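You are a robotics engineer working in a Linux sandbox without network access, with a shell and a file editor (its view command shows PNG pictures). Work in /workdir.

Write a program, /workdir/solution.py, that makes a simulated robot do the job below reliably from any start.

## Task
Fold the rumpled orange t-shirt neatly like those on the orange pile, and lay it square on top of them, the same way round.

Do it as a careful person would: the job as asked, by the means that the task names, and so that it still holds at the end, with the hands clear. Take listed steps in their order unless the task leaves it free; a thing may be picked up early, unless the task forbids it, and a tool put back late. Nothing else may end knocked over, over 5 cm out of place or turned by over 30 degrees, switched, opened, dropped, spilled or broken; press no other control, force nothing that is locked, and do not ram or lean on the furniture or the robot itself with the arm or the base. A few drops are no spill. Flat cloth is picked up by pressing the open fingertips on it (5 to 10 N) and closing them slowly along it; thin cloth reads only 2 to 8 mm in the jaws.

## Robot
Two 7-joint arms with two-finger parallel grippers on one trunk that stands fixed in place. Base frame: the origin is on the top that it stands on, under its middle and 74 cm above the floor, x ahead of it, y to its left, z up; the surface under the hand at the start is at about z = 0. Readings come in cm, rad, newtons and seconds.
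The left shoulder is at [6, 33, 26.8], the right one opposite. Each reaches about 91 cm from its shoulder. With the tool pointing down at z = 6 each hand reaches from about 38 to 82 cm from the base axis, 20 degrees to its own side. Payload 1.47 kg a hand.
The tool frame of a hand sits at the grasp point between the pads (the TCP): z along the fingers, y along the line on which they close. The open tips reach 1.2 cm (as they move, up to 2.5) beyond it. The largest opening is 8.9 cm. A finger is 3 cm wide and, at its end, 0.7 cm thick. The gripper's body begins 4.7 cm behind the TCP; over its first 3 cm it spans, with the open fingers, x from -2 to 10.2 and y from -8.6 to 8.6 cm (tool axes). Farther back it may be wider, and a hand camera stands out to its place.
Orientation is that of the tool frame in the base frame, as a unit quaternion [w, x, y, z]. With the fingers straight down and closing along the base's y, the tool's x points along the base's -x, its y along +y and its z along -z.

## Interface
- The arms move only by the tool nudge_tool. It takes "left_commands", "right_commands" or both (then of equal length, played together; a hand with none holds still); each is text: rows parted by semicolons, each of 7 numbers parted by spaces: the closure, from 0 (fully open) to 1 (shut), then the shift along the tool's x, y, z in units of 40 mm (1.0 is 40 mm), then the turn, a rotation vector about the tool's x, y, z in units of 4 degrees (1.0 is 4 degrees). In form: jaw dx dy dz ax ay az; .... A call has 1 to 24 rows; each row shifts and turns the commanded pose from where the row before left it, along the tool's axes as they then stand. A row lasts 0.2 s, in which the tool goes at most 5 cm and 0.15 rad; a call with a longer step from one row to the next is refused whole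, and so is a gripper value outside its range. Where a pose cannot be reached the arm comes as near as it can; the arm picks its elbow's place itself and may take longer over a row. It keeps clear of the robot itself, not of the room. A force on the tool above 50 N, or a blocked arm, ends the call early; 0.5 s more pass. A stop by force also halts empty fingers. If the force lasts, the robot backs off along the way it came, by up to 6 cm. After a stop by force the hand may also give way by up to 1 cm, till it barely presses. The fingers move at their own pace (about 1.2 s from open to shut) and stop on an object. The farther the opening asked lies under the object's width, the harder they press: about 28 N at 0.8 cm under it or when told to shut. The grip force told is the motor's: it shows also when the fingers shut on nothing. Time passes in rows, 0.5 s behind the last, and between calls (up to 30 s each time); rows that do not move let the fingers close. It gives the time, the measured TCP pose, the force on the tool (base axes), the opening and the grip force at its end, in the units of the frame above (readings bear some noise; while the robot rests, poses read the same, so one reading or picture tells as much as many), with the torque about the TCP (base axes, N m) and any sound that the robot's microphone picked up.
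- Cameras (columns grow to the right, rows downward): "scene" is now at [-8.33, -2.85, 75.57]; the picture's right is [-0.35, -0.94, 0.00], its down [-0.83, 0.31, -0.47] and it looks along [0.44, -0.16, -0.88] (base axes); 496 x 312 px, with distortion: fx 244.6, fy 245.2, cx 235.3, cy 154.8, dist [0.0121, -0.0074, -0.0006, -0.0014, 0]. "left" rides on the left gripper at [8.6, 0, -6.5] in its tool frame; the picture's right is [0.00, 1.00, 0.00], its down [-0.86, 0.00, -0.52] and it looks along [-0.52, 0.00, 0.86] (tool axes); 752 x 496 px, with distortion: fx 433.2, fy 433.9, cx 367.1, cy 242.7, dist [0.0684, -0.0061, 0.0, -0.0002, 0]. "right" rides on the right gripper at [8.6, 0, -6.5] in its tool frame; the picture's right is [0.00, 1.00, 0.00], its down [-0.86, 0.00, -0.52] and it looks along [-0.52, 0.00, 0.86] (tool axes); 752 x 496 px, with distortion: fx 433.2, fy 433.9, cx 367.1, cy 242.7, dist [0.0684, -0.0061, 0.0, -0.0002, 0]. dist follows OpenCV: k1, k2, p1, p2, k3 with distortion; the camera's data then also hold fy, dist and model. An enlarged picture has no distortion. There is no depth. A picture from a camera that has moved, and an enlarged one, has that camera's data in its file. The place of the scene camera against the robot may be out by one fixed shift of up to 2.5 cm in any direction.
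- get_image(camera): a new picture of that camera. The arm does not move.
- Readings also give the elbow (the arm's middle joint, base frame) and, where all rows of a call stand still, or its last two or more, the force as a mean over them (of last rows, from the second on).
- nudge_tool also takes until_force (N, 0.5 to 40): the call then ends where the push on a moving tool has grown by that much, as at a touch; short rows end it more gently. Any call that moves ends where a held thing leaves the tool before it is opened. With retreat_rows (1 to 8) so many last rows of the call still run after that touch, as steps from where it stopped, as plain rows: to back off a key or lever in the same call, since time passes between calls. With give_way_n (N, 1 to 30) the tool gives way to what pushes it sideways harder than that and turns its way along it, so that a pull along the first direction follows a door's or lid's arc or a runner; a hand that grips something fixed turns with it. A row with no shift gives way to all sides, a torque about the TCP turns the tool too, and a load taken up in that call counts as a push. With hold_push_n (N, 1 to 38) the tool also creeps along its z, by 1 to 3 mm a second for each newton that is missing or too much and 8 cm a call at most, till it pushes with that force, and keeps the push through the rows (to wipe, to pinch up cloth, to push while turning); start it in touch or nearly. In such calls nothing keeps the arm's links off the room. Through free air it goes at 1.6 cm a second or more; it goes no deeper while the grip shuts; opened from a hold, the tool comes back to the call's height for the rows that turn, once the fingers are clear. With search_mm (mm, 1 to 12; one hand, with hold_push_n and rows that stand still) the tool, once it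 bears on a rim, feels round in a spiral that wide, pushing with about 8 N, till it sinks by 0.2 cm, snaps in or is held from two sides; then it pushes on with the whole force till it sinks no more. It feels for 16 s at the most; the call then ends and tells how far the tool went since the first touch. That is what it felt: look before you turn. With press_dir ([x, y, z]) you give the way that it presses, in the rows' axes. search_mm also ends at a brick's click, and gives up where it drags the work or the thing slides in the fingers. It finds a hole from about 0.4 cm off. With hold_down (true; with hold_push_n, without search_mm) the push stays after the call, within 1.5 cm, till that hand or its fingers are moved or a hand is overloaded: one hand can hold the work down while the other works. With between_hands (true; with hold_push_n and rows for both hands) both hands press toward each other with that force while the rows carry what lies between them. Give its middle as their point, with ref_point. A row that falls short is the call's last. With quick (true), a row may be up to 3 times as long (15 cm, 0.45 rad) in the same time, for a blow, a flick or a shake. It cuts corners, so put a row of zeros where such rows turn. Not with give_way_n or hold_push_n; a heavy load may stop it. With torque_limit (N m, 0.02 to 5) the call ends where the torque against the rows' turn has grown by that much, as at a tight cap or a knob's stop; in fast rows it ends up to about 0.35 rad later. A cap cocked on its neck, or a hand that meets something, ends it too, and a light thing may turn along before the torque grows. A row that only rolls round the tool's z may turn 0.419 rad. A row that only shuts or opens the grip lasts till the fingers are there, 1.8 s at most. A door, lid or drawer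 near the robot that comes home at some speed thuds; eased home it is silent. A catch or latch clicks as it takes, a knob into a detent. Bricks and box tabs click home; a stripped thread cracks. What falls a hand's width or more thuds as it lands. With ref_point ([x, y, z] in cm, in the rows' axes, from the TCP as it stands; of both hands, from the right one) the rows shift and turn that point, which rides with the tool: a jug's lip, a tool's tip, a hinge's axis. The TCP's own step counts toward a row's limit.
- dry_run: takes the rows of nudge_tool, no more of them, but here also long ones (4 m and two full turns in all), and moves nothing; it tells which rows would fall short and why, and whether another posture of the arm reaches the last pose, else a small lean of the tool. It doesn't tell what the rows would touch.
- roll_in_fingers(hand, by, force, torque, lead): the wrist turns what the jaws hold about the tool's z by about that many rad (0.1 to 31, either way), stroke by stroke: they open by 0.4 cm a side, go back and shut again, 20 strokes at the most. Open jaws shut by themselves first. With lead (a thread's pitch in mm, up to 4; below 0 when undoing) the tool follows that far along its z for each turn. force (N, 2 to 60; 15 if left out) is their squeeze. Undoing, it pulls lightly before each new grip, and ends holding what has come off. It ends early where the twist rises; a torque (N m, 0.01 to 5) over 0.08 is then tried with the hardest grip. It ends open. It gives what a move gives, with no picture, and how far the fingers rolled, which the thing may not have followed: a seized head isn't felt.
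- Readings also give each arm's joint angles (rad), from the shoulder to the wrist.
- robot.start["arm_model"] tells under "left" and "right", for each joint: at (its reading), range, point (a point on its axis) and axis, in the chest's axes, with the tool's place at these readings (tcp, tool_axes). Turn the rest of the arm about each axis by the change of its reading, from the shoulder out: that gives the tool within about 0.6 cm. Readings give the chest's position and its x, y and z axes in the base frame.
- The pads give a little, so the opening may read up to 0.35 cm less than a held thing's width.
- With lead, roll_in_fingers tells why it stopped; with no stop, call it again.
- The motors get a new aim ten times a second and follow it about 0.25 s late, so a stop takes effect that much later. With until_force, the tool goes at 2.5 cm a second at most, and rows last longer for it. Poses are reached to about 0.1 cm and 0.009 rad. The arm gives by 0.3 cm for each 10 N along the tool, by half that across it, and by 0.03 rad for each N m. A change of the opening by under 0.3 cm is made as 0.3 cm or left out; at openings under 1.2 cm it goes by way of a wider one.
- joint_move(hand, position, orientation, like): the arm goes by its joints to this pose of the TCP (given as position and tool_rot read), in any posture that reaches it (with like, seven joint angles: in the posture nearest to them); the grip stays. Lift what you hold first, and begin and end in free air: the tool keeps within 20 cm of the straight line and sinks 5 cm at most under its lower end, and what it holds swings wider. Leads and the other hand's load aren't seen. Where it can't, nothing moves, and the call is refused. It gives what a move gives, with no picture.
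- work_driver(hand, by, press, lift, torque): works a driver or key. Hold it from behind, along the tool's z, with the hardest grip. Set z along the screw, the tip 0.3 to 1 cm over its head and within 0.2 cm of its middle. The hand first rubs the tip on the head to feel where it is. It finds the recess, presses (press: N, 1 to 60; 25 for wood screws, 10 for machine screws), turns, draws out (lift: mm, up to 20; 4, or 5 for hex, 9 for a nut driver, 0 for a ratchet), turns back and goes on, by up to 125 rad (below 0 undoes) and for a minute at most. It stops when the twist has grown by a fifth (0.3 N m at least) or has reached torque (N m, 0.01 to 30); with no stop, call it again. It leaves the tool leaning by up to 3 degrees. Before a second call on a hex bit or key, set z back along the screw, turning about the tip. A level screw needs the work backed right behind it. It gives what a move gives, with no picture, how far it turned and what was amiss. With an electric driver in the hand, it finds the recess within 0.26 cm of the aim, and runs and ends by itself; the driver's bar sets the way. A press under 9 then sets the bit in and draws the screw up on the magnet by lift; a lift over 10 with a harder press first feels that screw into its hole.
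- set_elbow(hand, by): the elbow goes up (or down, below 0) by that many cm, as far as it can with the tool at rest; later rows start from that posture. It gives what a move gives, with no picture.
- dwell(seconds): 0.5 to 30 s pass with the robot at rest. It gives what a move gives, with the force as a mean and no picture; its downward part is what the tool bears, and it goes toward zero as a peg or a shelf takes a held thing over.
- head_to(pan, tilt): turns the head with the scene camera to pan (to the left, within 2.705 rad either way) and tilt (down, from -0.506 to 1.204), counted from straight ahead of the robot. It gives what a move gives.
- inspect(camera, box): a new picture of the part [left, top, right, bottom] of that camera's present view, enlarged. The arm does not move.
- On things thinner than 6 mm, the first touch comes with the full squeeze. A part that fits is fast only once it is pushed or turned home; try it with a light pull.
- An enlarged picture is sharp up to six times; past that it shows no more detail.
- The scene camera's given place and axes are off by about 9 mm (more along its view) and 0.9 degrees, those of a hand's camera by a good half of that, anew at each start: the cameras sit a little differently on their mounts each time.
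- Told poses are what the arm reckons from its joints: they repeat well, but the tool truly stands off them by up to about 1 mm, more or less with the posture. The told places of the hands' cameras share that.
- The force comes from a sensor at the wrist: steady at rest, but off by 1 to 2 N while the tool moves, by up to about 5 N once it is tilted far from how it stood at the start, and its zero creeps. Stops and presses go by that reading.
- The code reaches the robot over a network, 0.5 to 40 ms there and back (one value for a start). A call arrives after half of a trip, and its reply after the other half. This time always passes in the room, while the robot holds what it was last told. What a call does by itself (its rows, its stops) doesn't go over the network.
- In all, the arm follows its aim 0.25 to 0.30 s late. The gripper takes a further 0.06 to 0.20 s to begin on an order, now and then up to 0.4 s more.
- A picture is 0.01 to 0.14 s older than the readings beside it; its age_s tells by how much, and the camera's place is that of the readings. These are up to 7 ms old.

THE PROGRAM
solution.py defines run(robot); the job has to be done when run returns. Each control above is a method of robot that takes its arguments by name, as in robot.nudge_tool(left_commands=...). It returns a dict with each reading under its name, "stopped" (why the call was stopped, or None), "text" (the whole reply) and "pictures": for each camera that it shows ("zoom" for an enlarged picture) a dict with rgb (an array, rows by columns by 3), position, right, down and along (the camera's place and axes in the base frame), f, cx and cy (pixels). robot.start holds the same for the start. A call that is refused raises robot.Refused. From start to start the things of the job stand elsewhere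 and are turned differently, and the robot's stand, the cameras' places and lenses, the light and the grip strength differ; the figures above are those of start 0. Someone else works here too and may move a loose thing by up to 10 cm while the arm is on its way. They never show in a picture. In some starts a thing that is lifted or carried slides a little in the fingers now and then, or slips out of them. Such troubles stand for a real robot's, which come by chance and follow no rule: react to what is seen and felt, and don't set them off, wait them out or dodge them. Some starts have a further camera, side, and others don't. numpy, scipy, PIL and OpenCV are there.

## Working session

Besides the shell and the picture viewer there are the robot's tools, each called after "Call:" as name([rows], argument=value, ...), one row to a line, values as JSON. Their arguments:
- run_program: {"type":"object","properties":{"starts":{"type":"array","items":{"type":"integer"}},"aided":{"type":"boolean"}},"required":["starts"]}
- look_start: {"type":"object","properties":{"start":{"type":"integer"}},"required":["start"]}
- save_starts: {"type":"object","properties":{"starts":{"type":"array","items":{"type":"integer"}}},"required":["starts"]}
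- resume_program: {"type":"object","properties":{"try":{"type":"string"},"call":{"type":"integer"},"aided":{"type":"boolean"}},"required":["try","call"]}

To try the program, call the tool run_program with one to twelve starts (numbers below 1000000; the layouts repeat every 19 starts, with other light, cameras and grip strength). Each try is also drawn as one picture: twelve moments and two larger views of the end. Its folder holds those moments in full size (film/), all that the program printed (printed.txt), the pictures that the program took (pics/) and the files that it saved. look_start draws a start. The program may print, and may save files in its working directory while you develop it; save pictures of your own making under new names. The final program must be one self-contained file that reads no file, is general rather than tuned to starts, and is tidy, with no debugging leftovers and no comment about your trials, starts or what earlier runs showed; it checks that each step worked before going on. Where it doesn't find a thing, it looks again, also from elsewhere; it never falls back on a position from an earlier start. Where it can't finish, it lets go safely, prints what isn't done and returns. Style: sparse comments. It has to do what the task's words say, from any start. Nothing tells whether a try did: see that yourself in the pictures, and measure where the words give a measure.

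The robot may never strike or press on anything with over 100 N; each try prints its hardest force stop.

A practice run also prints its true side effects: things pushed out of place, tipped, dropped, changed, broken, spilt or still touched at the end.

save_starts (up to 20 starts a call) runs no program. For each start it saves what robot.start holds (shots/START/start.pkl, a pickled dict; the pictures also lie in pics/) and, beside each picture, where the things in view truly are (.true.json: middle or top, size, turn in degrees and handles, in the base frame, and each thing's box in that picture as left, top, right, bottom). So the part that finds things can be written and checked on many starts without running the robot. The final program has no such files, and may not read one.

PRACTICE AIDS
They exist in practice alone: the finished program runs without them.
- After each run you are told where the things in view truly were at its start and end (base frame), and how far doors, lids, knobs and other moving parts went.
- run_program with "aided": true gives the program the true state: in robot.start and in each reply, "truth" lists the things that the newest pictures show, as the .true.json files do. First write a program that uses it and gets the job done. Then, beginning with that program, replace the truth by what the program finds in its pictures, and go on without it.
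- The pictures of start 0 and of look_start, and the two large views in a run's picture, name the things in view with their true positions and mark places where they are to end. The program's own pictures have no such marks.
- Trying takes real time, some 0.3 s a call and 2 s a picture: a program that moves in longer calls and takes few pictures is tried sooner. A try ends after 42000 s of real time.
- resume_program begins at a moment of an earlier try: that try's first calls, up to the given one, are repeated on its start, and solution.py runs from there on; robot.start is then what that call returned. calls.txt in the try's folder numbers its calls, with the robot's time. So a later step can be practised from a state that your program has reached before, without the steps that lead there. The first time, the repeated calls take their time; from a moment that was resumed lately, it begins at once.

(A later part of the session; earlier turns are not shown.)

```bash
cd /workdir; ls runs | tail -30; for s in 7 17; do echo == $s; grep -E "NOTE|->" runs/012_start$s/log.txt | cut -c1-260; done
```

```text
008_start10
008_start15
008_start4
008_start5
008_start6
008_start8
009_start0
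009_start11
009_start13
009_start2
009_start7
009_start9
010_start0
010_start14
010_start16
010_start18
010_start4
010_start8
011_start0
011_start13
011_start14
011_start2
011_start7
011_start9
012_start0
012_start14
012_start17
012_start2
012_start7
012_start9
== 7
survey ->  t=18 hem [[43.1, -18.4, 0.1], [43.9, -25.1, 0.1]] sleeves [[44.5, -29.3, 0.5], [41.4, -10.4, 0.1]] neck [39.9, -30.3, 0.1] open 0.24 top 7.3
NOTE seen [] corner
take_corner ->  t=31 hem [[43.1, -18.4, 0.1], [43.9, -25.1, 0.1]] sleeves [[44.5, -29.2, 0.6], [41.4, -9.8, 0.0]] neck [39.9, -30.3, 0.2] open 0.24 top 7.1
lay_out ->  t=53 hem [[38.8, -15.9, 0.8], [27.6, -0.3, 2.0]] sleeves [[25.0, 3.3, 2.4], [24.0, -27.6, 14.5]] neck [29.2, -17.8, 0.2] open 0.36 top 15.7
lay_by_lowest ->  t=53 hem [[38.8, -15.9, 0.8], [27.6, -0.3, 2.0]] sleeves [[25.0, 3.3, 2.4], [24.0, -27.6, 14.5]] neck [29.2, -17.8, 0.2] open 0.36 top 15.7
NOTE seen [] corner
take_corner ->  t=68 hem [[37.8, -17.1, 1.0], [27.6, -0.2, 2.0]] sleeves [[25.0, 3.3, 2.4], [24.5, -28.3, 3.5]] neck [29.4, -17.7, 0.2] open 0.38 top 4.3
lay_out ->  t=91 hem [[24.0, -34.2, 14.4], [31.8, -14.9, 1.4]] sleeves [[22.1, 4.8, 2.2], [46.2, -23.2, 0.8]] neck [36.0, 1.2, 0.2] open 0.59 top 15.2
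lay_by_lowest ->  t=91 hem [[24.0, -34.2, 14.4], [31.8, -14.9, 1.4]] sleeves [[22.1, 4.8, 2.2], [46.2, -23.2, 0.8]] neck [36.0, 1.2, 0.2] open 0.59 top 15.2
NOTE seen [1] [15.1  0.5] side
lay_by_side ->  t=113 hem [[18.3, -35.3, 1.1], [44.0, -36.3, 0.5]] sleeves [[57.7, -3.7, 0.9], [9.4, -4.6, 0.5]] neck [33.1, 4.6, 0.2] open 0.89 top 2.5
NOTE seen [-1] [-49.8   4.6] corner
take_corner ->  t=126 hem [[18.3, -35.3, 1.1], [44.0, -36.3, 0.5]] sleeves [[57.7, -3.8, 0.9], [9.5, -4.5, 0.6]] neck [32.9, 4.5, 0.2] open 0.86 top 2.5
lay_out ->  t=149 hem [[35.9, -8.2, 0.2], [22.8, 2.2, 1.2]] sleeves [[22.2, -0.4, 1.1], [17.8, -29.6, 13.4]] neck [18.7, -24.7, 2.6] open 0.33 top 15.5
lay_by_lowest ->  t=149 hem [[35.9, -8.2, 0.2], [22.8, 2.2, 1.2]] sleeves [[22.2, -0.4, 1.1], [17.8, -29.6, 13.4]] neck [18.7, -24.7, 2.6] open 0.33 top 15.5
NOTE seen [] corner
take_corner ->  t=166 hem [[34.3, -8.4, 0.7], [23.0, 2.4, 1.2]] sleeves [[22.5, -0.2, 1.2], [17.5, -30.4, 2.4]] neck [17.4, -24.5, 0.2] open 0.35 top 4.1
lay_out ->  t=189 hem [[24.2, -34.4, 14.2], [33.7, -16.7, 1.0]] sleeves [[22.1, 5.1, 2.2], [46.3, -23.6, 1.0]] neck [36.2, 0.6, 0.2] open 0.51 top 15.2
lay_by_lowest ->  t=189 hem [[24.2, -34.4, 14.2], [33.7, -16.7, 1.0]] sleeves [[22.1, 5.1, 2.2], [46.3, -23.6, 1.0]] neck [36.2, 0.6, 0.2] open 0.51 top 15.2
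NOTE seen [1] [14.4  0.3] side
lay_by_side ->  t=210 hem [[19.0, -36.2, 1.0], [42.0, -37.3, 0.5]] sleeves [[58.2, -7.3, 0.8], [9.1, -5.8, 0.8]] neck [33.9, 3.1, 0.2] open 0.86 top 2.7
NOTE seen [ 1 -1] [-29.8  -2.2] [-50.5   7.7] side
lay_by_side ->  t=229 hem [[49.8, -36.1, 1.0], [20.5, -35.7, 1.6]] sleeves [[11.5, -2.3, 3.0], [59.5, -2.6, 0.6]] neck [34.3, 6.3, 0.2] open 0.98 top 3.8
fold_near_side ->  t=234 hem [[49.8, -36.2, 1.0], [29.9, -35.7, 1.1]] sleeves [[39.6, -2.7, 0.9], [59.5, -2.6, 0.6]] neck [34.5, 6.3, 0.2] open 0.78 top 2.4
NOTE near fold [ 34.7 -36.3] 89.92 0.1 [-10.3  -9.8] [43.4 43.6] 0.0
fold_far_side ->  t=249 hem [[35.4, -35.5, 1.3], [30.2, -36.1, 1.1]] sleeves [[38.1, -2.6, 1.0], [29.9, -2.4, 2.5]] neck [32.6, 6.2, 0.2] open 0.53 top 2.5
NOTE folded [ 33.5 -14.7] 91.89 [19.1 43.9] 0.93
fold_hem ->  t=267 hem [[32.3, 5.9, 2.8], [27.0, 5.8, 0.7]] sleeves [[38.4, -1.7, 0.9], [29.9, -1.7, 1.8]] neck [32.3, 6.5, 0.2] open 0.24 top 5.0
NOTE print [-0. -0.] 0.0 0.93
NOTE folded [34.  -2.4] 101.98 [19.8 20.5] 0.84
stack ->  t=290 hem [[27.2, 14.9, 6.4], [29.1, 25.7, 7.2]] sleeves [[29.4, 16.0, 9.8], [31.8, 22.6, 7.9]] neck [25.8, 18.9, 7.0] open 0.25 top 10.3
NOTE print [-0.8  0. ] 6.0 0.9
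NOTE on pile [ 0.5 -0.2] (array([19.2, 22.3]), np.float64(0.8747977674611968))
check_pile ->  t=292 hem [[27.2, 14.9, 6.4], [29.1, 25.7, 7.2]] sleeves [[29.4, 16.0, 9.8], [31.8, 22.6, 7.9]] neck [25.8, 18.9, 7.0] open 0.25 top 10.3
== 17
survey ->  t=17 hem [[32.6, -8.6, 0.1], [35.0, -14.9, 0.1]] sleeves [[36.5, -18.8, 0.5], [29.0, -1.2, 0.1]] neck [32.3, -20.9, 0.1] open 0.24 top 7.3
NOTE seen [] corner
take_corner ->  t=30 hem [[32.6, -8.6, 0.1], [35.0, -14.9, 0.1]] sleeves [[36.5, -18.8, 0.6], [29.0, -0.5, 0.0]] neck [32.3, -20.8, 0.1] open 0.24 top 7.0
lay_out ->  t=54 hem [[39.8, -18.9, 0.9], [27.6, -6.2, 2.3]] sleeves [[23.6, 3.1, 1.7], [24.0, -30.3, 13.5]] neck [29.7, -20.8, 0.2] open 0.41 top 15.7
lay_by_lowest ->  t=54 hem [[39.8, -18.9, 0.9], [27.6, -6.2, 2.3]] sleeves [[23.6, 3.1, 1.7], [24.0, -30.3, 13.5]] neck [29.7, -20.8, 0.2] open 0.41 top 15.7
NOTE seen [] corner
take_corner ->  t=77 hem [[37.8, -18.3, 1.5], [27.7, -6.3, 2.3]] sleeves [[23.6, 3.2, 1.7], [24.7, -29.3, 3.2]] neck [29.8, -20.9, 0.2] open 0.44 top 5.2
lay_out ->  t=102 hem [[23.9, -37.2, 14.9], [30.7, -18.8, 0.6]] sleeves [[22.1, 2.4, 2.3], [43.4, -28.9, 1.1]] neck [35.0, -4.3, 0.2] open 0.51 top 14.9
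lay_by_lowest ->  t=102 hem [[23.9, -37.2, 14.9], [30.7, -18.8, 0.6]] sleeves [[22.1, 2.4, 2.3], [43.4, -28.9, 1.1]] neck [35.0, -4.3, 0.2] open 0.51 top 14.9
NOTE seen [1] [15.4  3.8] side
lay_by_side ->  t=123 hem [[20.9, -38.2, 2.2], [40.2, -41.7, 0.2]] sleeves [[59.2, -10.9, 0.3], [11.6, -6.7, 1.8]] neck [34.6, -1.6, 0.2] open 0.83 top 3.5
fold_near_side ->  t=129 hem [[31.5, -39.4, 0.5], [40.2, -41.7, 0.2]] sleeves [[59.2, -10.9, 0.3], [39.4, -7.4, 0.9]] neck [34.5, -1.7, 0.2] open 0.64 top 4.1
NOTE near fold [ 26.8 -35.9] 66.27 0.25 [ -3.3 -12.8] [36.2 37.8] 5.52
fold_far_side -> FAIL t=133 hem [[31.5, -39.4, 0.5], [40.2, -41.7, 0.2]] sleeves [[59.2, -10.9, 0.3], [39.4, -7.4, 0.9]] neck [34.5, -1.7, 0.2] open 0.64 top 4.1
NOTE SETBACK the first side is not folded square
NOTE seen [1] [-36.9  12.2] side
lay_by_side ->  t=149 hem [[49.0, -40.5, 1.1], [21.4, -38.5, 0.6]] sleeves [[11.4, -6.4, 2.5], [59.5, -6.7, 0.1]] neck [34.3, 1.7, 0.2] open 0.97 top 3.7
fold_near_side ->  t=154 hem [[49.1, -40.5, 1.1], [30.9, -38.9, 0.6]] sleeves [[40.2, -6.3, 1.2], [59.5, -6.7, 0.1]] neck [34.6, 1.8, 0.2] open 0.76 top 2.3
NOTE near fold [ 34. -40.] 87.44 0.11 [-8.7 -9.9] [42.4 42.9] 0.0
fold_far_side ->  t=169 hem [[40.4, -40.3, 2.2], [30.8, -38.9, 0.6]] sleeves [[40.1, -6.5, 1.2], [31.7, -7.3, 1.7]] neck [34.6, 1.9, 0.2] open 0.53 top 2.4
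NOTE folded [ 35.3 -18.9] 90.0 [19.4 44.2] 0.93
fold_hem ->  t=189 hem [[39.0, 0.5, 4.4], [29.8, 2.1, 1.6]] sleeves [[40.4, -5.2, 1.0], [31.9, -6.6, 1.6]] neck [34.2, 2.6, 0.2] open 0.25 top 5.7
NOTE print [ 0.7 -0.6] -4.5 0.91
NOTE folded [35.4 -6.3] 94.76 [19.6 20.4] 0.9
stack ->  t=209 hem [[28.1, 6.7, 6.5], [27.5, 24.7, 6.3]] sleeves [[34.3, 12.8, 7.1], [34.1, 20.7, 6.8]] neck [26.8, 14.4, 7.2] open 0.28 top 9.8
NOTE print [ 0.5 -0.5] 4.5 0.89
NOTE on pile [1.5 0.1] (array([21.8, 22.4]), np.float64(0.8339291662222419))
check_pile ->  t=212 hem [[28.1, 6.7, 6.5], [27.5, 24.7, 6.3]] sleeves [[34.3, 12.8, 7.1], [34.1, 20.7, 6.8]] neck [26.8, 14.4, 7.2] open 0.28 top 9.8
```

```bash
cd /workdir; python3 ov.py 012 6 4.2 7 17 >/dev/null; python3 tmp/w5.py '012_*' 2>&1 | head -90
```

```text
12/0/v047  r:S3   T[ 45 -27] H1 dy 20| full 0.73  60 short 0.49  54 mirror 0.65 -72 hem 0.62
12/0/v074  r:H3   T[ 47 -19] S0 dy 14| full 0.24  52 short 0.23  52 mirror 0.93 -72 hem 0.94
12/0/v162  r:H6   T[ 38 -24] H4 dy  9| full 0.74  69 short 0.55  65 mirror 0.37 -44 hem 0.99
12/0/v194  r:H4   T[ 47 -21] S0 dy 11| full 0.17  43 short 0.17  43 mirror 1.08 -72 hem 0.82
12/0/v240  r:H4   T[ 37 -31] H5 dy -1| full 0.48  47 short 0.27  45 mirror 0.56 -72 hem 0.68
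12/0/v269  r:H6   T[ 38 -25] H7 dy  8| full 0.56  54 short 0.35  53 mirror 0.31 -45 hem 0.61
12/0/v300  r:H6   T[ 36 -23] H6 dy 11| full 0.65  63 short 0.41  58 mirror 1.03 -18 hem 0.53
12/0/v331  r:H5   T[ 38 -26] H7 dy  8| full 0.53  60 short 0.28  58 mirror 0.82 -72 hem 0.61
12/0/v362  r:H7   T[ 37 -20] H8 dy 13| full 0.59  72 short 0.35  72 mirror 0.32 -72 hem 0.93
12/0/v393  r:H7   T[ 39 -24] H8 dy 10| full 0.57  64 short 0.40  63 mirror 0.65 -72 hem 0.62
12/14/v051 r:S20  T[ 31 -32] S1 dy  0| full 0.50  64 short 0.36  63 mirror 0.50 -25 hem 0.60
12/14/v081 r:S3   T[ 33 -14] S0 dy 19| full 0.99  72 short 0.88  72 mirror 0.30 -20 hem 0.73
12/14/v113 r:S2   T[42 -5] S1 dy 29| full 1.08  11 short 0.93  18 mirror 0.23 -39 hem 0.70
12/14/v144 r:S2   T[ 30 -12] H1 dy 22| full 0.82  23 short 0.78  23 mirror 0.27 -26 hem 0.67
12/14/v174 r:H4   T[ 37 -33] S2 dy-10| full 0.33  38 short 0.28  38 mirror 0.39 -15 hem 0.71
12/14/v204 r:S3   T[40 -4] S1 dy 30| full 0.98  18 short 0.84  20 mirror 0.24 -36 hem 0.74
12/14/v235 r:S2   T[ 38 -18] H7 dy 15| full 0.94  34 short 0.85  33 mirror 0.33 -19 hem 0.70
12/14/v267 r:S20  T[ 35 -20] S1 dy 12| full 0.65  72 short 0.43  72 mirror 0.26 -68 hem 0.80
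12/14/v300 r:S2   T[37 -6] S6 dy 29| full 0.94  20 short 0.83  20 mirror 0.35 -28 hem 0.65
12/14/v334 r:S6   T[38 -7] S0 dy 23| full 1.07  72 short 0.98  72 mirror 0.30 -48 hem 0.82
12/14/v365 r:S2   T[ 46 -29] H2 dy  5| full 0.52  34 short 0.30  33 mirror 0.32 -22 hem 0.55
12/14/v394 r:H2   T[ 39 -23] H1 dy  9| full 0.56  66 short 0.36  65 mirror 0.63 -72 hem 0.88
12/17/v041 r:S3   T[ 40 -19] H1 dy 13| full 0.56  64 short 0.35  63 mirror 0.65 -72 hem 0.66
12/17/v064 r:H1   T[ 43 -28] S0 dy  9| full 0.20  36 short 0.23  34 mirror 0.83 -13 hem 0.68
12/2/v052  r:S3   T[ 45 -26] H2 dy  4| full 0.59  39 short 0.38  37 mirror 0.61 -26 hem 0.16
12/2/v083  r:H2   T[ 42 -21] S0 dy 12| full 0.23  46 short 0.23  46 mirror 1.05  -9 hem 0.89
12/2/v116  r:S2   T[44 -4] S6 dy 30| full 0.90  23 short 0.76  22 mirror 0.26 -25 hem 0.72
12/2/v131  r:S2   T[ 48 -24] H3 dy  9| full 0.59  36 short 0.38  34 mirror 0.30 -22 hem 0.16
12/2/v160  r:H3   T[ 40 -20] S0 dy 14| full 0.25  45 short 0.24  45 mirror 1.00 -13 hem 0.72
12/2/v192  r:S2   T[42 -6] S7 dy 28| full 0.94  22 short 0.79  21 mirror 0.31 -19 hem 0.77
12/2/v224  r:S7   T[ 40 -10] S0 dy 24| full 1.06  72 short 0.95  72 mirror 0.34 -52 hem 0.82
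12/2/v255  r:S2   T[49 -1] S0 dy 30| full 1.03   7 short 0.82  19 mirror 0.19 -36 hem 0.64
12/2/v272  r:S2   T[ 48 -26] H3 dy  7| full 0.52  33 short 0.31  32 mirror 0.41 -24 hem 0.19
12/2/v302  r:H1   T[ 39 -21] S3 dy 13| full 0.69  55 short 0.60  53 mirror 0.89 -71 hem 0.58
12/2/v334  r:S5   T[ 44 -27] H2 dy  6| full 0.53  35 short 0.32  34 mirror 0.29 -22 hem 0.17
12/2/v362  r:H2   T[ 37 -15] H0 dy 18| full 0.77  72 short 0.60  67 mirror 0.66 -67 hem 0.81
12/7/v051  r:S3   T[ 39 -16] H1 dy 14| full 0.56  71 short 0.35  69 mirror 0.47 -72 hem 0.65
12/7/v079  r:H2   T[ 46 -23] S0 dy 11| full 0.24  39 short 0.22  40 mirror 0.86 -16 hem 0.64
12/7/v125  r:S7   T[ 37 -10] H2 dy 22| full 0.82  72 short 0.66  72 mirror 0.37 -62 hem 0.37
12/7/v159  r:H2   T[ 46 -23] S1 dy 11| full 0.23  38 short 0.23  40 mirror 0.87 -15 hem 0.63
12/9/v051  r:S3   T[ 38 -15] H0 dy 15| full 1.00  72 short 0.88  72 mirror 0.27 -22 hem 0.64
12/9/v082  r:H2   T[ 44 -25] S0 dy  9| full 0.23  36 short 0.27  34 mirror 0.80 -18 hem 0.63
12/0/v024  free len 26 sleeve 0.86  79 e15 corner 0.43  57 e9 side 0.71 apart 16.4 print 0
12/0/v091  free len 43 sleeve 0.33  73 e2 corner 0.14  56 e3 side 0.28 apart 33.9 print 58
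12/0/v108  free len 43 sleeve 0.25  82 e2 corner 0.19  90 e1 side 0.23 apart 30.0 print 0
12/0/v125  free len 43 sleeve 0.70  48 e34 corner 0.15  96 e4 side 0.17 apart 1.4 print 0
12/0/v134  free len 43 sleeve 0.71  48 e34 corner 0.15  96 e4 side 0.16 apart 1.3 print 0
12/0/v213  free len 37 sleeve 0.24  71 e2 corner 0.49  93 e5 side 0.72 apart 19.9 print 8
12/0/v215  free len 37 sleeve 0.24  71 e2 corner 0.49  92 e5 side 0.74 apart 20.0 print 8
12/14/v023 free len 24 sleeve 0.88  68 e11 corner 0.46  69 e9 side 0.70 apart 12.2 print 0
12/17/v023 free len 26 sleeve 0.88  55 e12 corner 0.42  57 e9 side 0.70 apart 13.3 print 0
12/17/v076 free len 42 sleeve 0.24  81 e1 corner 0.13  65 e1 side 0.25 apart 33.5 print 6
12/17/v078 free len 42 sleeve 0.25  81 e1 corner 0.08  65 e1 side 0.23 apart 33.5 print 6
12/17/v089 free len 44 sleeve 0.23  86 e1 corner 0.15  85 e1 side 0.11 apart 32.7 print 0
12/2/v024  free len 23 sleeve 0.86  74 e12 corner 0.42  77 e9 side 0.69 apart 13.4 print 0
12/7/v024  free len 27 sleeve 0.85  77 e15 corner 0.35  48 e9 side 0.74 apart 17.0 print 0
12/7/v096  free len 42 sleeve 0.21  85 e2 corner 0.13  76 e1 side 0.17 apart 32.7 print 59
12/7/v176  free len 42 sleeve 0.25  78 e1 corner 0.11  74 e2 side 0.16 apart 31.2 print 61
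12/7/v194  free len 44 sleeve 0.18  85 e1 corner 0.11  89 e1 side 0.10 apart 32.1 print 0
12/9/v023  free len 22 sleeve 0.88  87 e12 corner 0.45  89 e9 side 0.71 apart 13.2 print 0
12/9/v101  free len 42 sleeve 0.23  76 e1 corner 0.14  62 e0 side 0.18 apart 33.5 print 13
12/9/v103  free len 42 sleeve 0.23  76 e1 corner 0.13  61 e0 side 0.18 apart 33.5 print 13
12/9/v120  free len 44 sleeve 0.26  87 e1 corner 0.12  89 e0 side 0.08 apart 32.6 print 0
```

View /workdir/tmp/m.png

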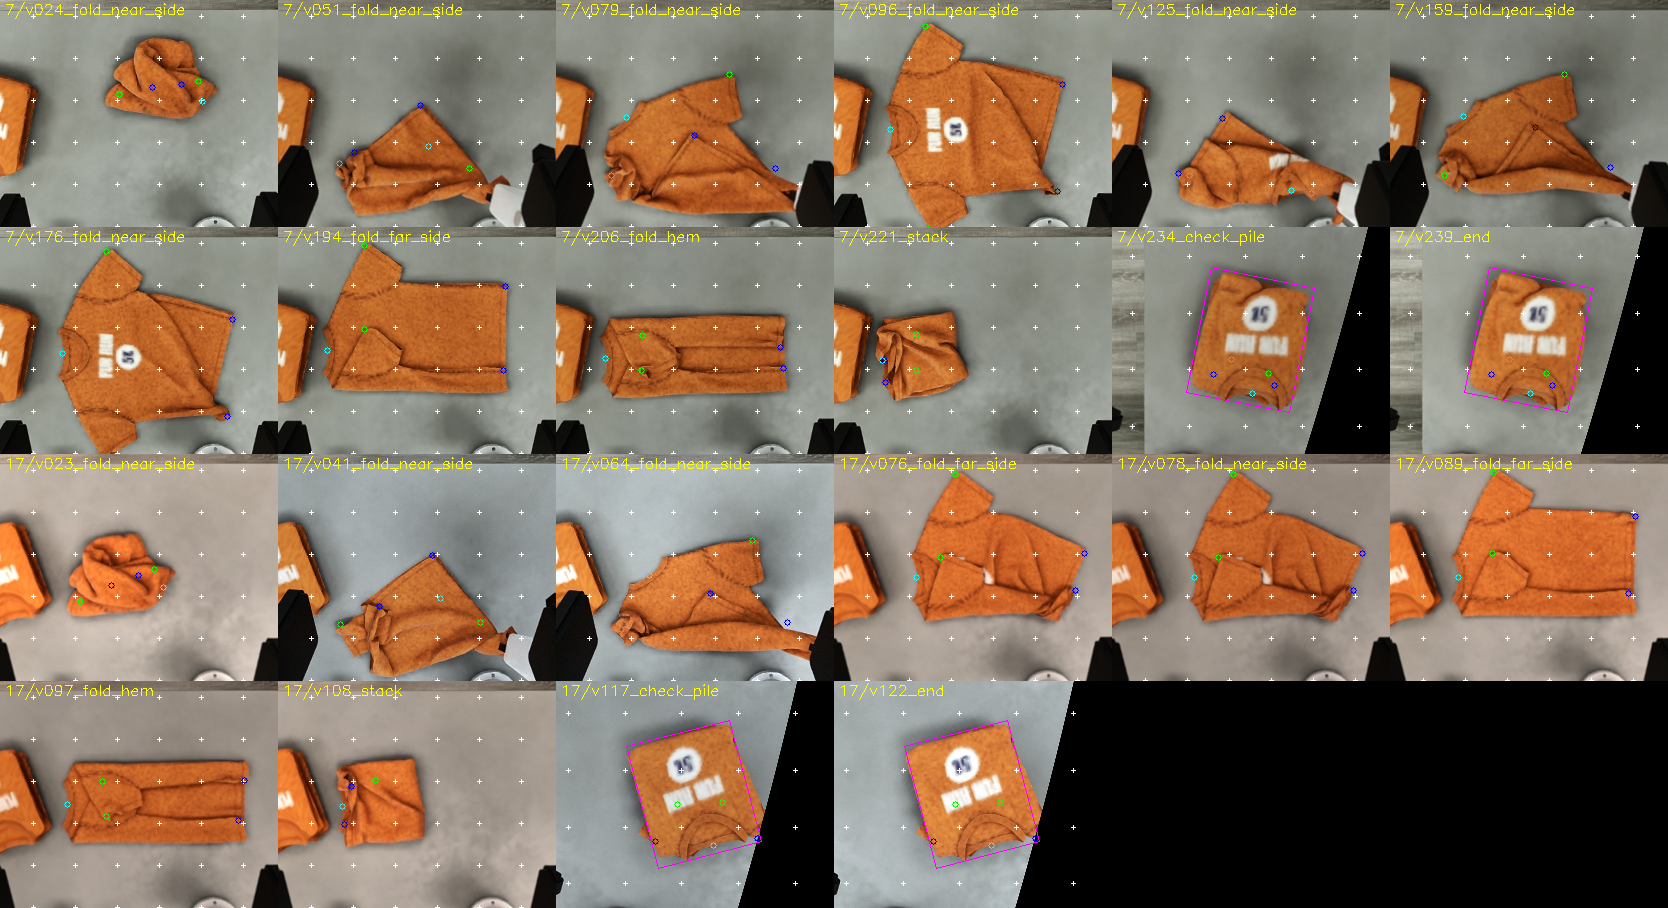

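```bash
cd /workdir; python3 ov.py 012 7 3.8 0 2 14 >/dev/null; python3 -c "
import cv2; print(cv2.imread('tmp/m.png').shape)"
```

```text
(1442, 1757, 3)
```

View /workdir/tmp/m.png

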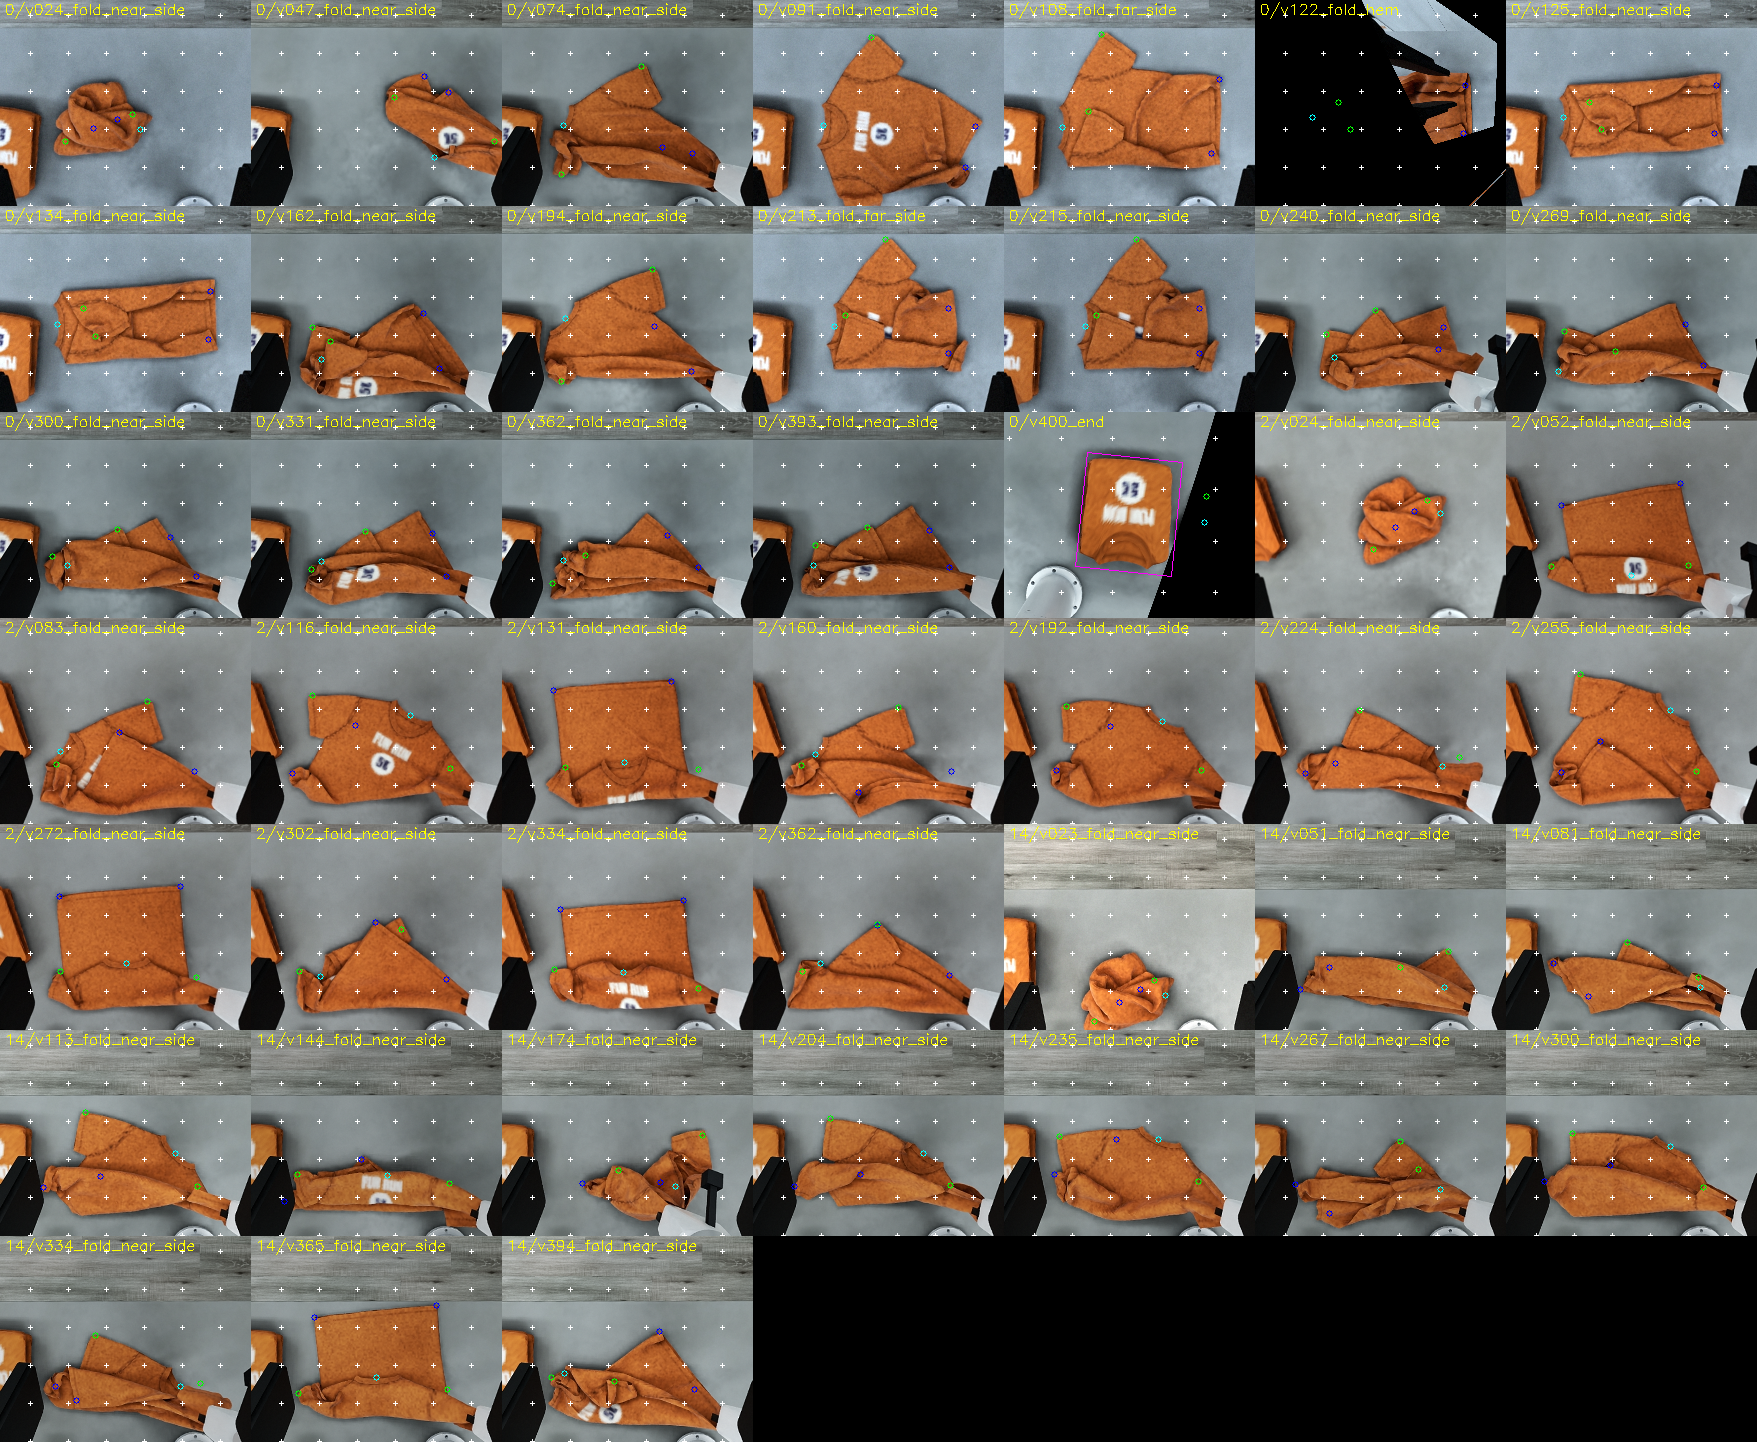

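```bash
cd /workdir; grep -n -E "NOTE|->|block|short" runs/012_start9/log.txt | cut -c1-110 | tail -32; cat lq.py; sed -n 1,60p kin.py
```

```text
174:lay_by_lowest -> FAIL t=260 hem [[31.3, -31.5, 24.4], [40.3, -19.5, 1.2]] sleeves [[52.2, -7.0, 0.3], [30.
175:fold_near_side -> FAIL t=260 hem [[31.3, -31.5, 24.4], [40.3, -19.5, 1.2]] sleeves [[52.2, -7.0, 0.3], [30
176:NOTE SETBACK stopped in row 12 (right hand): the arm was blocked (upper arm on something outside); the com
178:   #199 nudge15 t=266.4 r=4312 l[40.  22.4 43.1] F[-1.  -0.3 -0.1] w8.88 q[ 0.7 -0.6 -0.2  2.  -0.2  1.5  
179:lay_by_lowest -> FAIL t=266 hem [[30.7, -31.8, 23.2], [40.6, -19.3, 2.1]] sleeves [[51.7, -8.1, 0.2], [29.
180:fold_near_side -> FAIL t=266 hem [[30.7, -31.8, 23.2], [40.6, -19.3, 2.1]] sleeves [[51.7, -8.1, 0.2], [29
181:NOTE SETBACK stopped in row 12 (right hand): the arm was blocked (upper arm on something outside); the com
183:   #203 nudge15 t=272.2 r=4449 l[40.  22.5 43.1] F[ 0.   0.  -0.5] w8.88 q[ 0.7 -0.6 -0.2  2.  -0.2  1.5  
184:lay_by_lowest -> FAIL t=272 hem [[30.6, -31.7, 23.8], [39.8, -20.0, 2.0]] sleeves [[50.9, -9.3, 0.3], [29.
185:fold_near_side -> FAIL t=272 hem [[30.6, -31.7, 23.8], [39.8, -20.0, 2.0]] sleeves [[50.9, -9.3, 0.3], [29
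186:NOTE SETBACK stopped in row 12 (right hand): the arm was blocked (upper arm on something outside); the com
188:   #207 nudge15 t=278.2 r=4567 l[40.  23.  43.1] F[-0.5 -0.6 -0.1] w8.88 q[ 0.7 -0.6 -0.2  2.  -0.2  1.5  
189:lay_by_lowest -> FAIL t=278 hem [[30.9, -30.9, 23.9], [40.2, -19.3, 1.5]] sleeves [[51.5, -8.7, 0.3], [29.
190:fold_near_side -> FAIL t=278 hem [[30.9, -30.9, 23.9], [40.2, -19.3, 1.5]] sleeves [[51.5, -8.7, 0.3], [29
191:NOTE SETBACK stopped in row 12 (right hand): the arm was blocked (upper arm on something outside); the com
193:   #211 nudge15 t=284.6 r=4689 l[39.9 23.4 43.1] F[-0.6 -0.4  0.4] w8.88 q[ 0.7 -0.6 -0.2  2.  -0.2  1.5  
194:lay_by_lowest -> FAIL t=285 hem [[31.4, -30.6, 24.4], [40.5, -19.2, 1.8]] sleeves [[51.2, -9.4, 0.2], [29.
195:fold_near_side -> FAIL t=285 hem [[31.4, -30.6, 24.4], [40.5, -19.2, 1.8]] sleeves [[51.2, -9.4, 0.2], [29
196:NOTE SETBACK stopped in row 12 (right hand): the arm was blocked (upper arm on something outside); the com
198:   #215 nudge15 t=290.9 r=4805 l[40.2 22.5 43. ] F[-0.1 -0.1  0.6] w8.88 q[ 0.6 -0.6 -0.2  2.  -0.2  1.5  
199:lay_by_lowest -> FAIL t=291 hem [[30.8, -32.3, 23.8], [40.9, -19.6, 1.5]] sleeves [[50.7, -9.8, 0.2], [29.
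200:fold_near_side -> FAIL t=291 hem [[30.8, -32.3, 23.8], [40.9, -19.6, 1.5]] sleeves [[50.7, -9.8, 0.2], [29
201:NOTE SETBACK stopped in row 12 (right hand): the arm was blocked (upper arm on something outside); the com
203:   #219 nudge15 t=297.2 r=4916 l[40.  22.8 43. ] F[0.  0.  0.2] w8.88 q[ 0.6 -0.6 -0.2  2.  -0.2  1.5  0.3
204:lay_by_lowest -> FAIL t=297 hem [[30.9, -31.8, 23.7], [40.7, -20.0, 1.6]] sleeves [[50.7, -10.3, 0.2], [29
205:fold_near_side -> FAIL t=297 hem [[30.9, -31.8, 23.7], [40.7, -20.0, 1.6]] sleeves [[50.7, -10.3, 0.2], [2
206:NOTE SETBACK stopped in row 12 (right hand): the arm was blocked (upper arm on something outside); the com
208:   #223 nudge15 t=303.1 r=5012 l[40.2 22.5 43.1] F[-0.1  0.1  0.1] w8.88 q[ 0.6 -0.6 -0.2  2.  -0.2  1.4  
209:lay_by_lowest -> FAIL t=303 hem [[30.7, -32.1, 23.6], [41.2, -19.3, 0.3]] sleeves [[50.2, -8.7, 0.1], [29.
210:fold_near_side -> FAIL t=303 hem [[30.7, -32.1, 23.6], [41.2, -19.3, 0.3]] sleeves [[50.2, -8.7, 0.1], [29
211:NOTE SETBACK stopped in row 12 (right hand): the arm was blocked (upper arm on something outside); the com
215:let_go ->  t=310 hem [[35.2, -40.7, 0.5], [41.5, -19.1, 0.2]] sleeves [[50.2, -8.7, 0.1], [29.9, -13.9, 2.
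import sys,re
# compact joint log
for r in sys.argv[1:]:
    print('==',r)
    for l in open(f'/workdir/runs/{r}/log.txt'):
        if l.startswith('   #'):
            l=re.sub(r' F\[[^\]]*\]','',l); l=re.sub(r' w[\d.]+','',l); l=re.sub(r' r=\d+','',l)
            l=re.sub(r'\[\s+','[',re.sub(r'\s+',' ',l)); l=re.sub(r'(\d)\.([ \]])',r'\1\2',l); l=l.replace('nudge','n').replace('0.','.') if 0 else l.replace('nudge','n')
            print(l[:260])
        elif '->' in l or 'REFUSED' in l: print(l.split(' hem')[0].rstrip()[:200])
import numpy as np, pickle
from scipy.spatial.transform import Rotation as Rot
_m = pickle.load(open('/workdir/shots/1/start.pkl','rb'))['arm_model']
def rodr(a, t):
    K = np.array([[0,-a[2],a[1]],[a[2],0,-a[0]],[-a[1],a[0],0]])
    return np.eye(3)+np.sin(t)*K+(1-np.cos(t))*K@K
class Arm:
    def __init__(s, h):
        m=_m[h]; s.h=h
        s.at=np.array(m['at']); s.lo,s.hi=np.array(m['range']).T
        s.P=np.array(m['point'])+[0,0,26.8]; s.A=np.array(m['axis']); s.A/=np.linalg.norm(s.A,axis=1)[:,None]
        s.tcp=np.array(m['tcp'])+[0,0,26.8]; s.R=Rot.from_matrix(np.array(m['tool_axes']).T).as_matrix()
    def fk(s,q):
        R=np.eye(3);t=np.zeros(3);P=[];A=[]
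        for i in range(7):
            P.append(R@s.P[i]+t);A.append(R@s.A[i])
            Ri=rodr(s.A[i],q[i]-s.at[i]); t=t+R@(s.P[i]-Ri@s.P[i]); R=R@Ri
        return R@s.tcp+t,R@s.R,np.array(P),np.array(A)
    def ik(s,q,p,R,it=25,null=0.0):
        q=np.array(q,float)
        for k in range(it):
            x,S,P,A=s.fk(q)
            e=np.r_[(p-x)/30,Rot.from_matrix(R@S.T).as_rotvec()]
            if np.abs(e).max()<3e-4 and k>1: break
            J=np.vstack([np.cross(A,x-P).T/30,A.T])
            w=np.ones(7)
            for _ in range(2):
                Jw=J*w
                Ji=Jw.T@np.linalg.inv(Jw@Jw.T+1e-3*np.eye(6))
                dq=w*(Ji@e)
                if k<2:
                    g=np.zeros(7); g[2]=-q[2]*null
                    g+=0.3*(np.clip(s.lo+0.25-q,0,1)-np.clip(q-s.hi+0.25,0,1))
                    dq+=w*((np.eye(7)-Ji@Jw)@g)
                bad=(q+dq>s.hi-0.03)&(dq>0)|(q+dq<s.lo+0.03)&(dq<0)
                if not bad.any(): break
                w[bad]=0.01
            dq*=min(1,0.4/(np.abs(dq).max()+1e-9))
            q=np.clip(q+dq,s.lo+0.03,s.hi-0.03)
        x,S,_,_=s.fk(q)
        return q,np.linalg.norm(p-x),Rot.from_matrix(R@S.T).magnitude()
    def spheres(s,q,width=8.9):
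        x,R,P,A=s.fk(q)
        out=[]
        def seg(a,b,r,n):
            for t in np.linspace(0,1,n): out.append([*(a+(b-a)*t),r])
        base=P[0]*[1,1,0]
        seg(base+[0,0,7],P[0],7,4)
        seg(P[0]-A[1]*7,P[0]+A[1]*7,6.5,2)
        seg(P[0],P[2],6.2,5)
        seg(P[3]-A[3]*5,P[3]+A[3]*5,6,2)
        a5=A[4]*np.sign(A[4]@(P[4]-P[3]))
        seg(P[4]-a5*30,P[4],5.2,6)
        seg(P[4]-A[5]*4,P[4]+A[5]*4,5,2)
        seg(x-R[:,2]*25,x-R[:,2]*9,4.6,5)
        out.append([*(x+R@[7.5,0,-8]),3.3]); out.append([*(x+R@[4.5,0,-11]),3.0])
        for sg in (-1,1):
            out.append([*(x+R@[0,sg*(3+width*0.38),-5]),2.2]); out.append([*(x+R@[0,sg*(width/2+0.5),0]),1.2])
        return np.array(out)
ARM={h:Arm(h) for h in ('left','right')}
```

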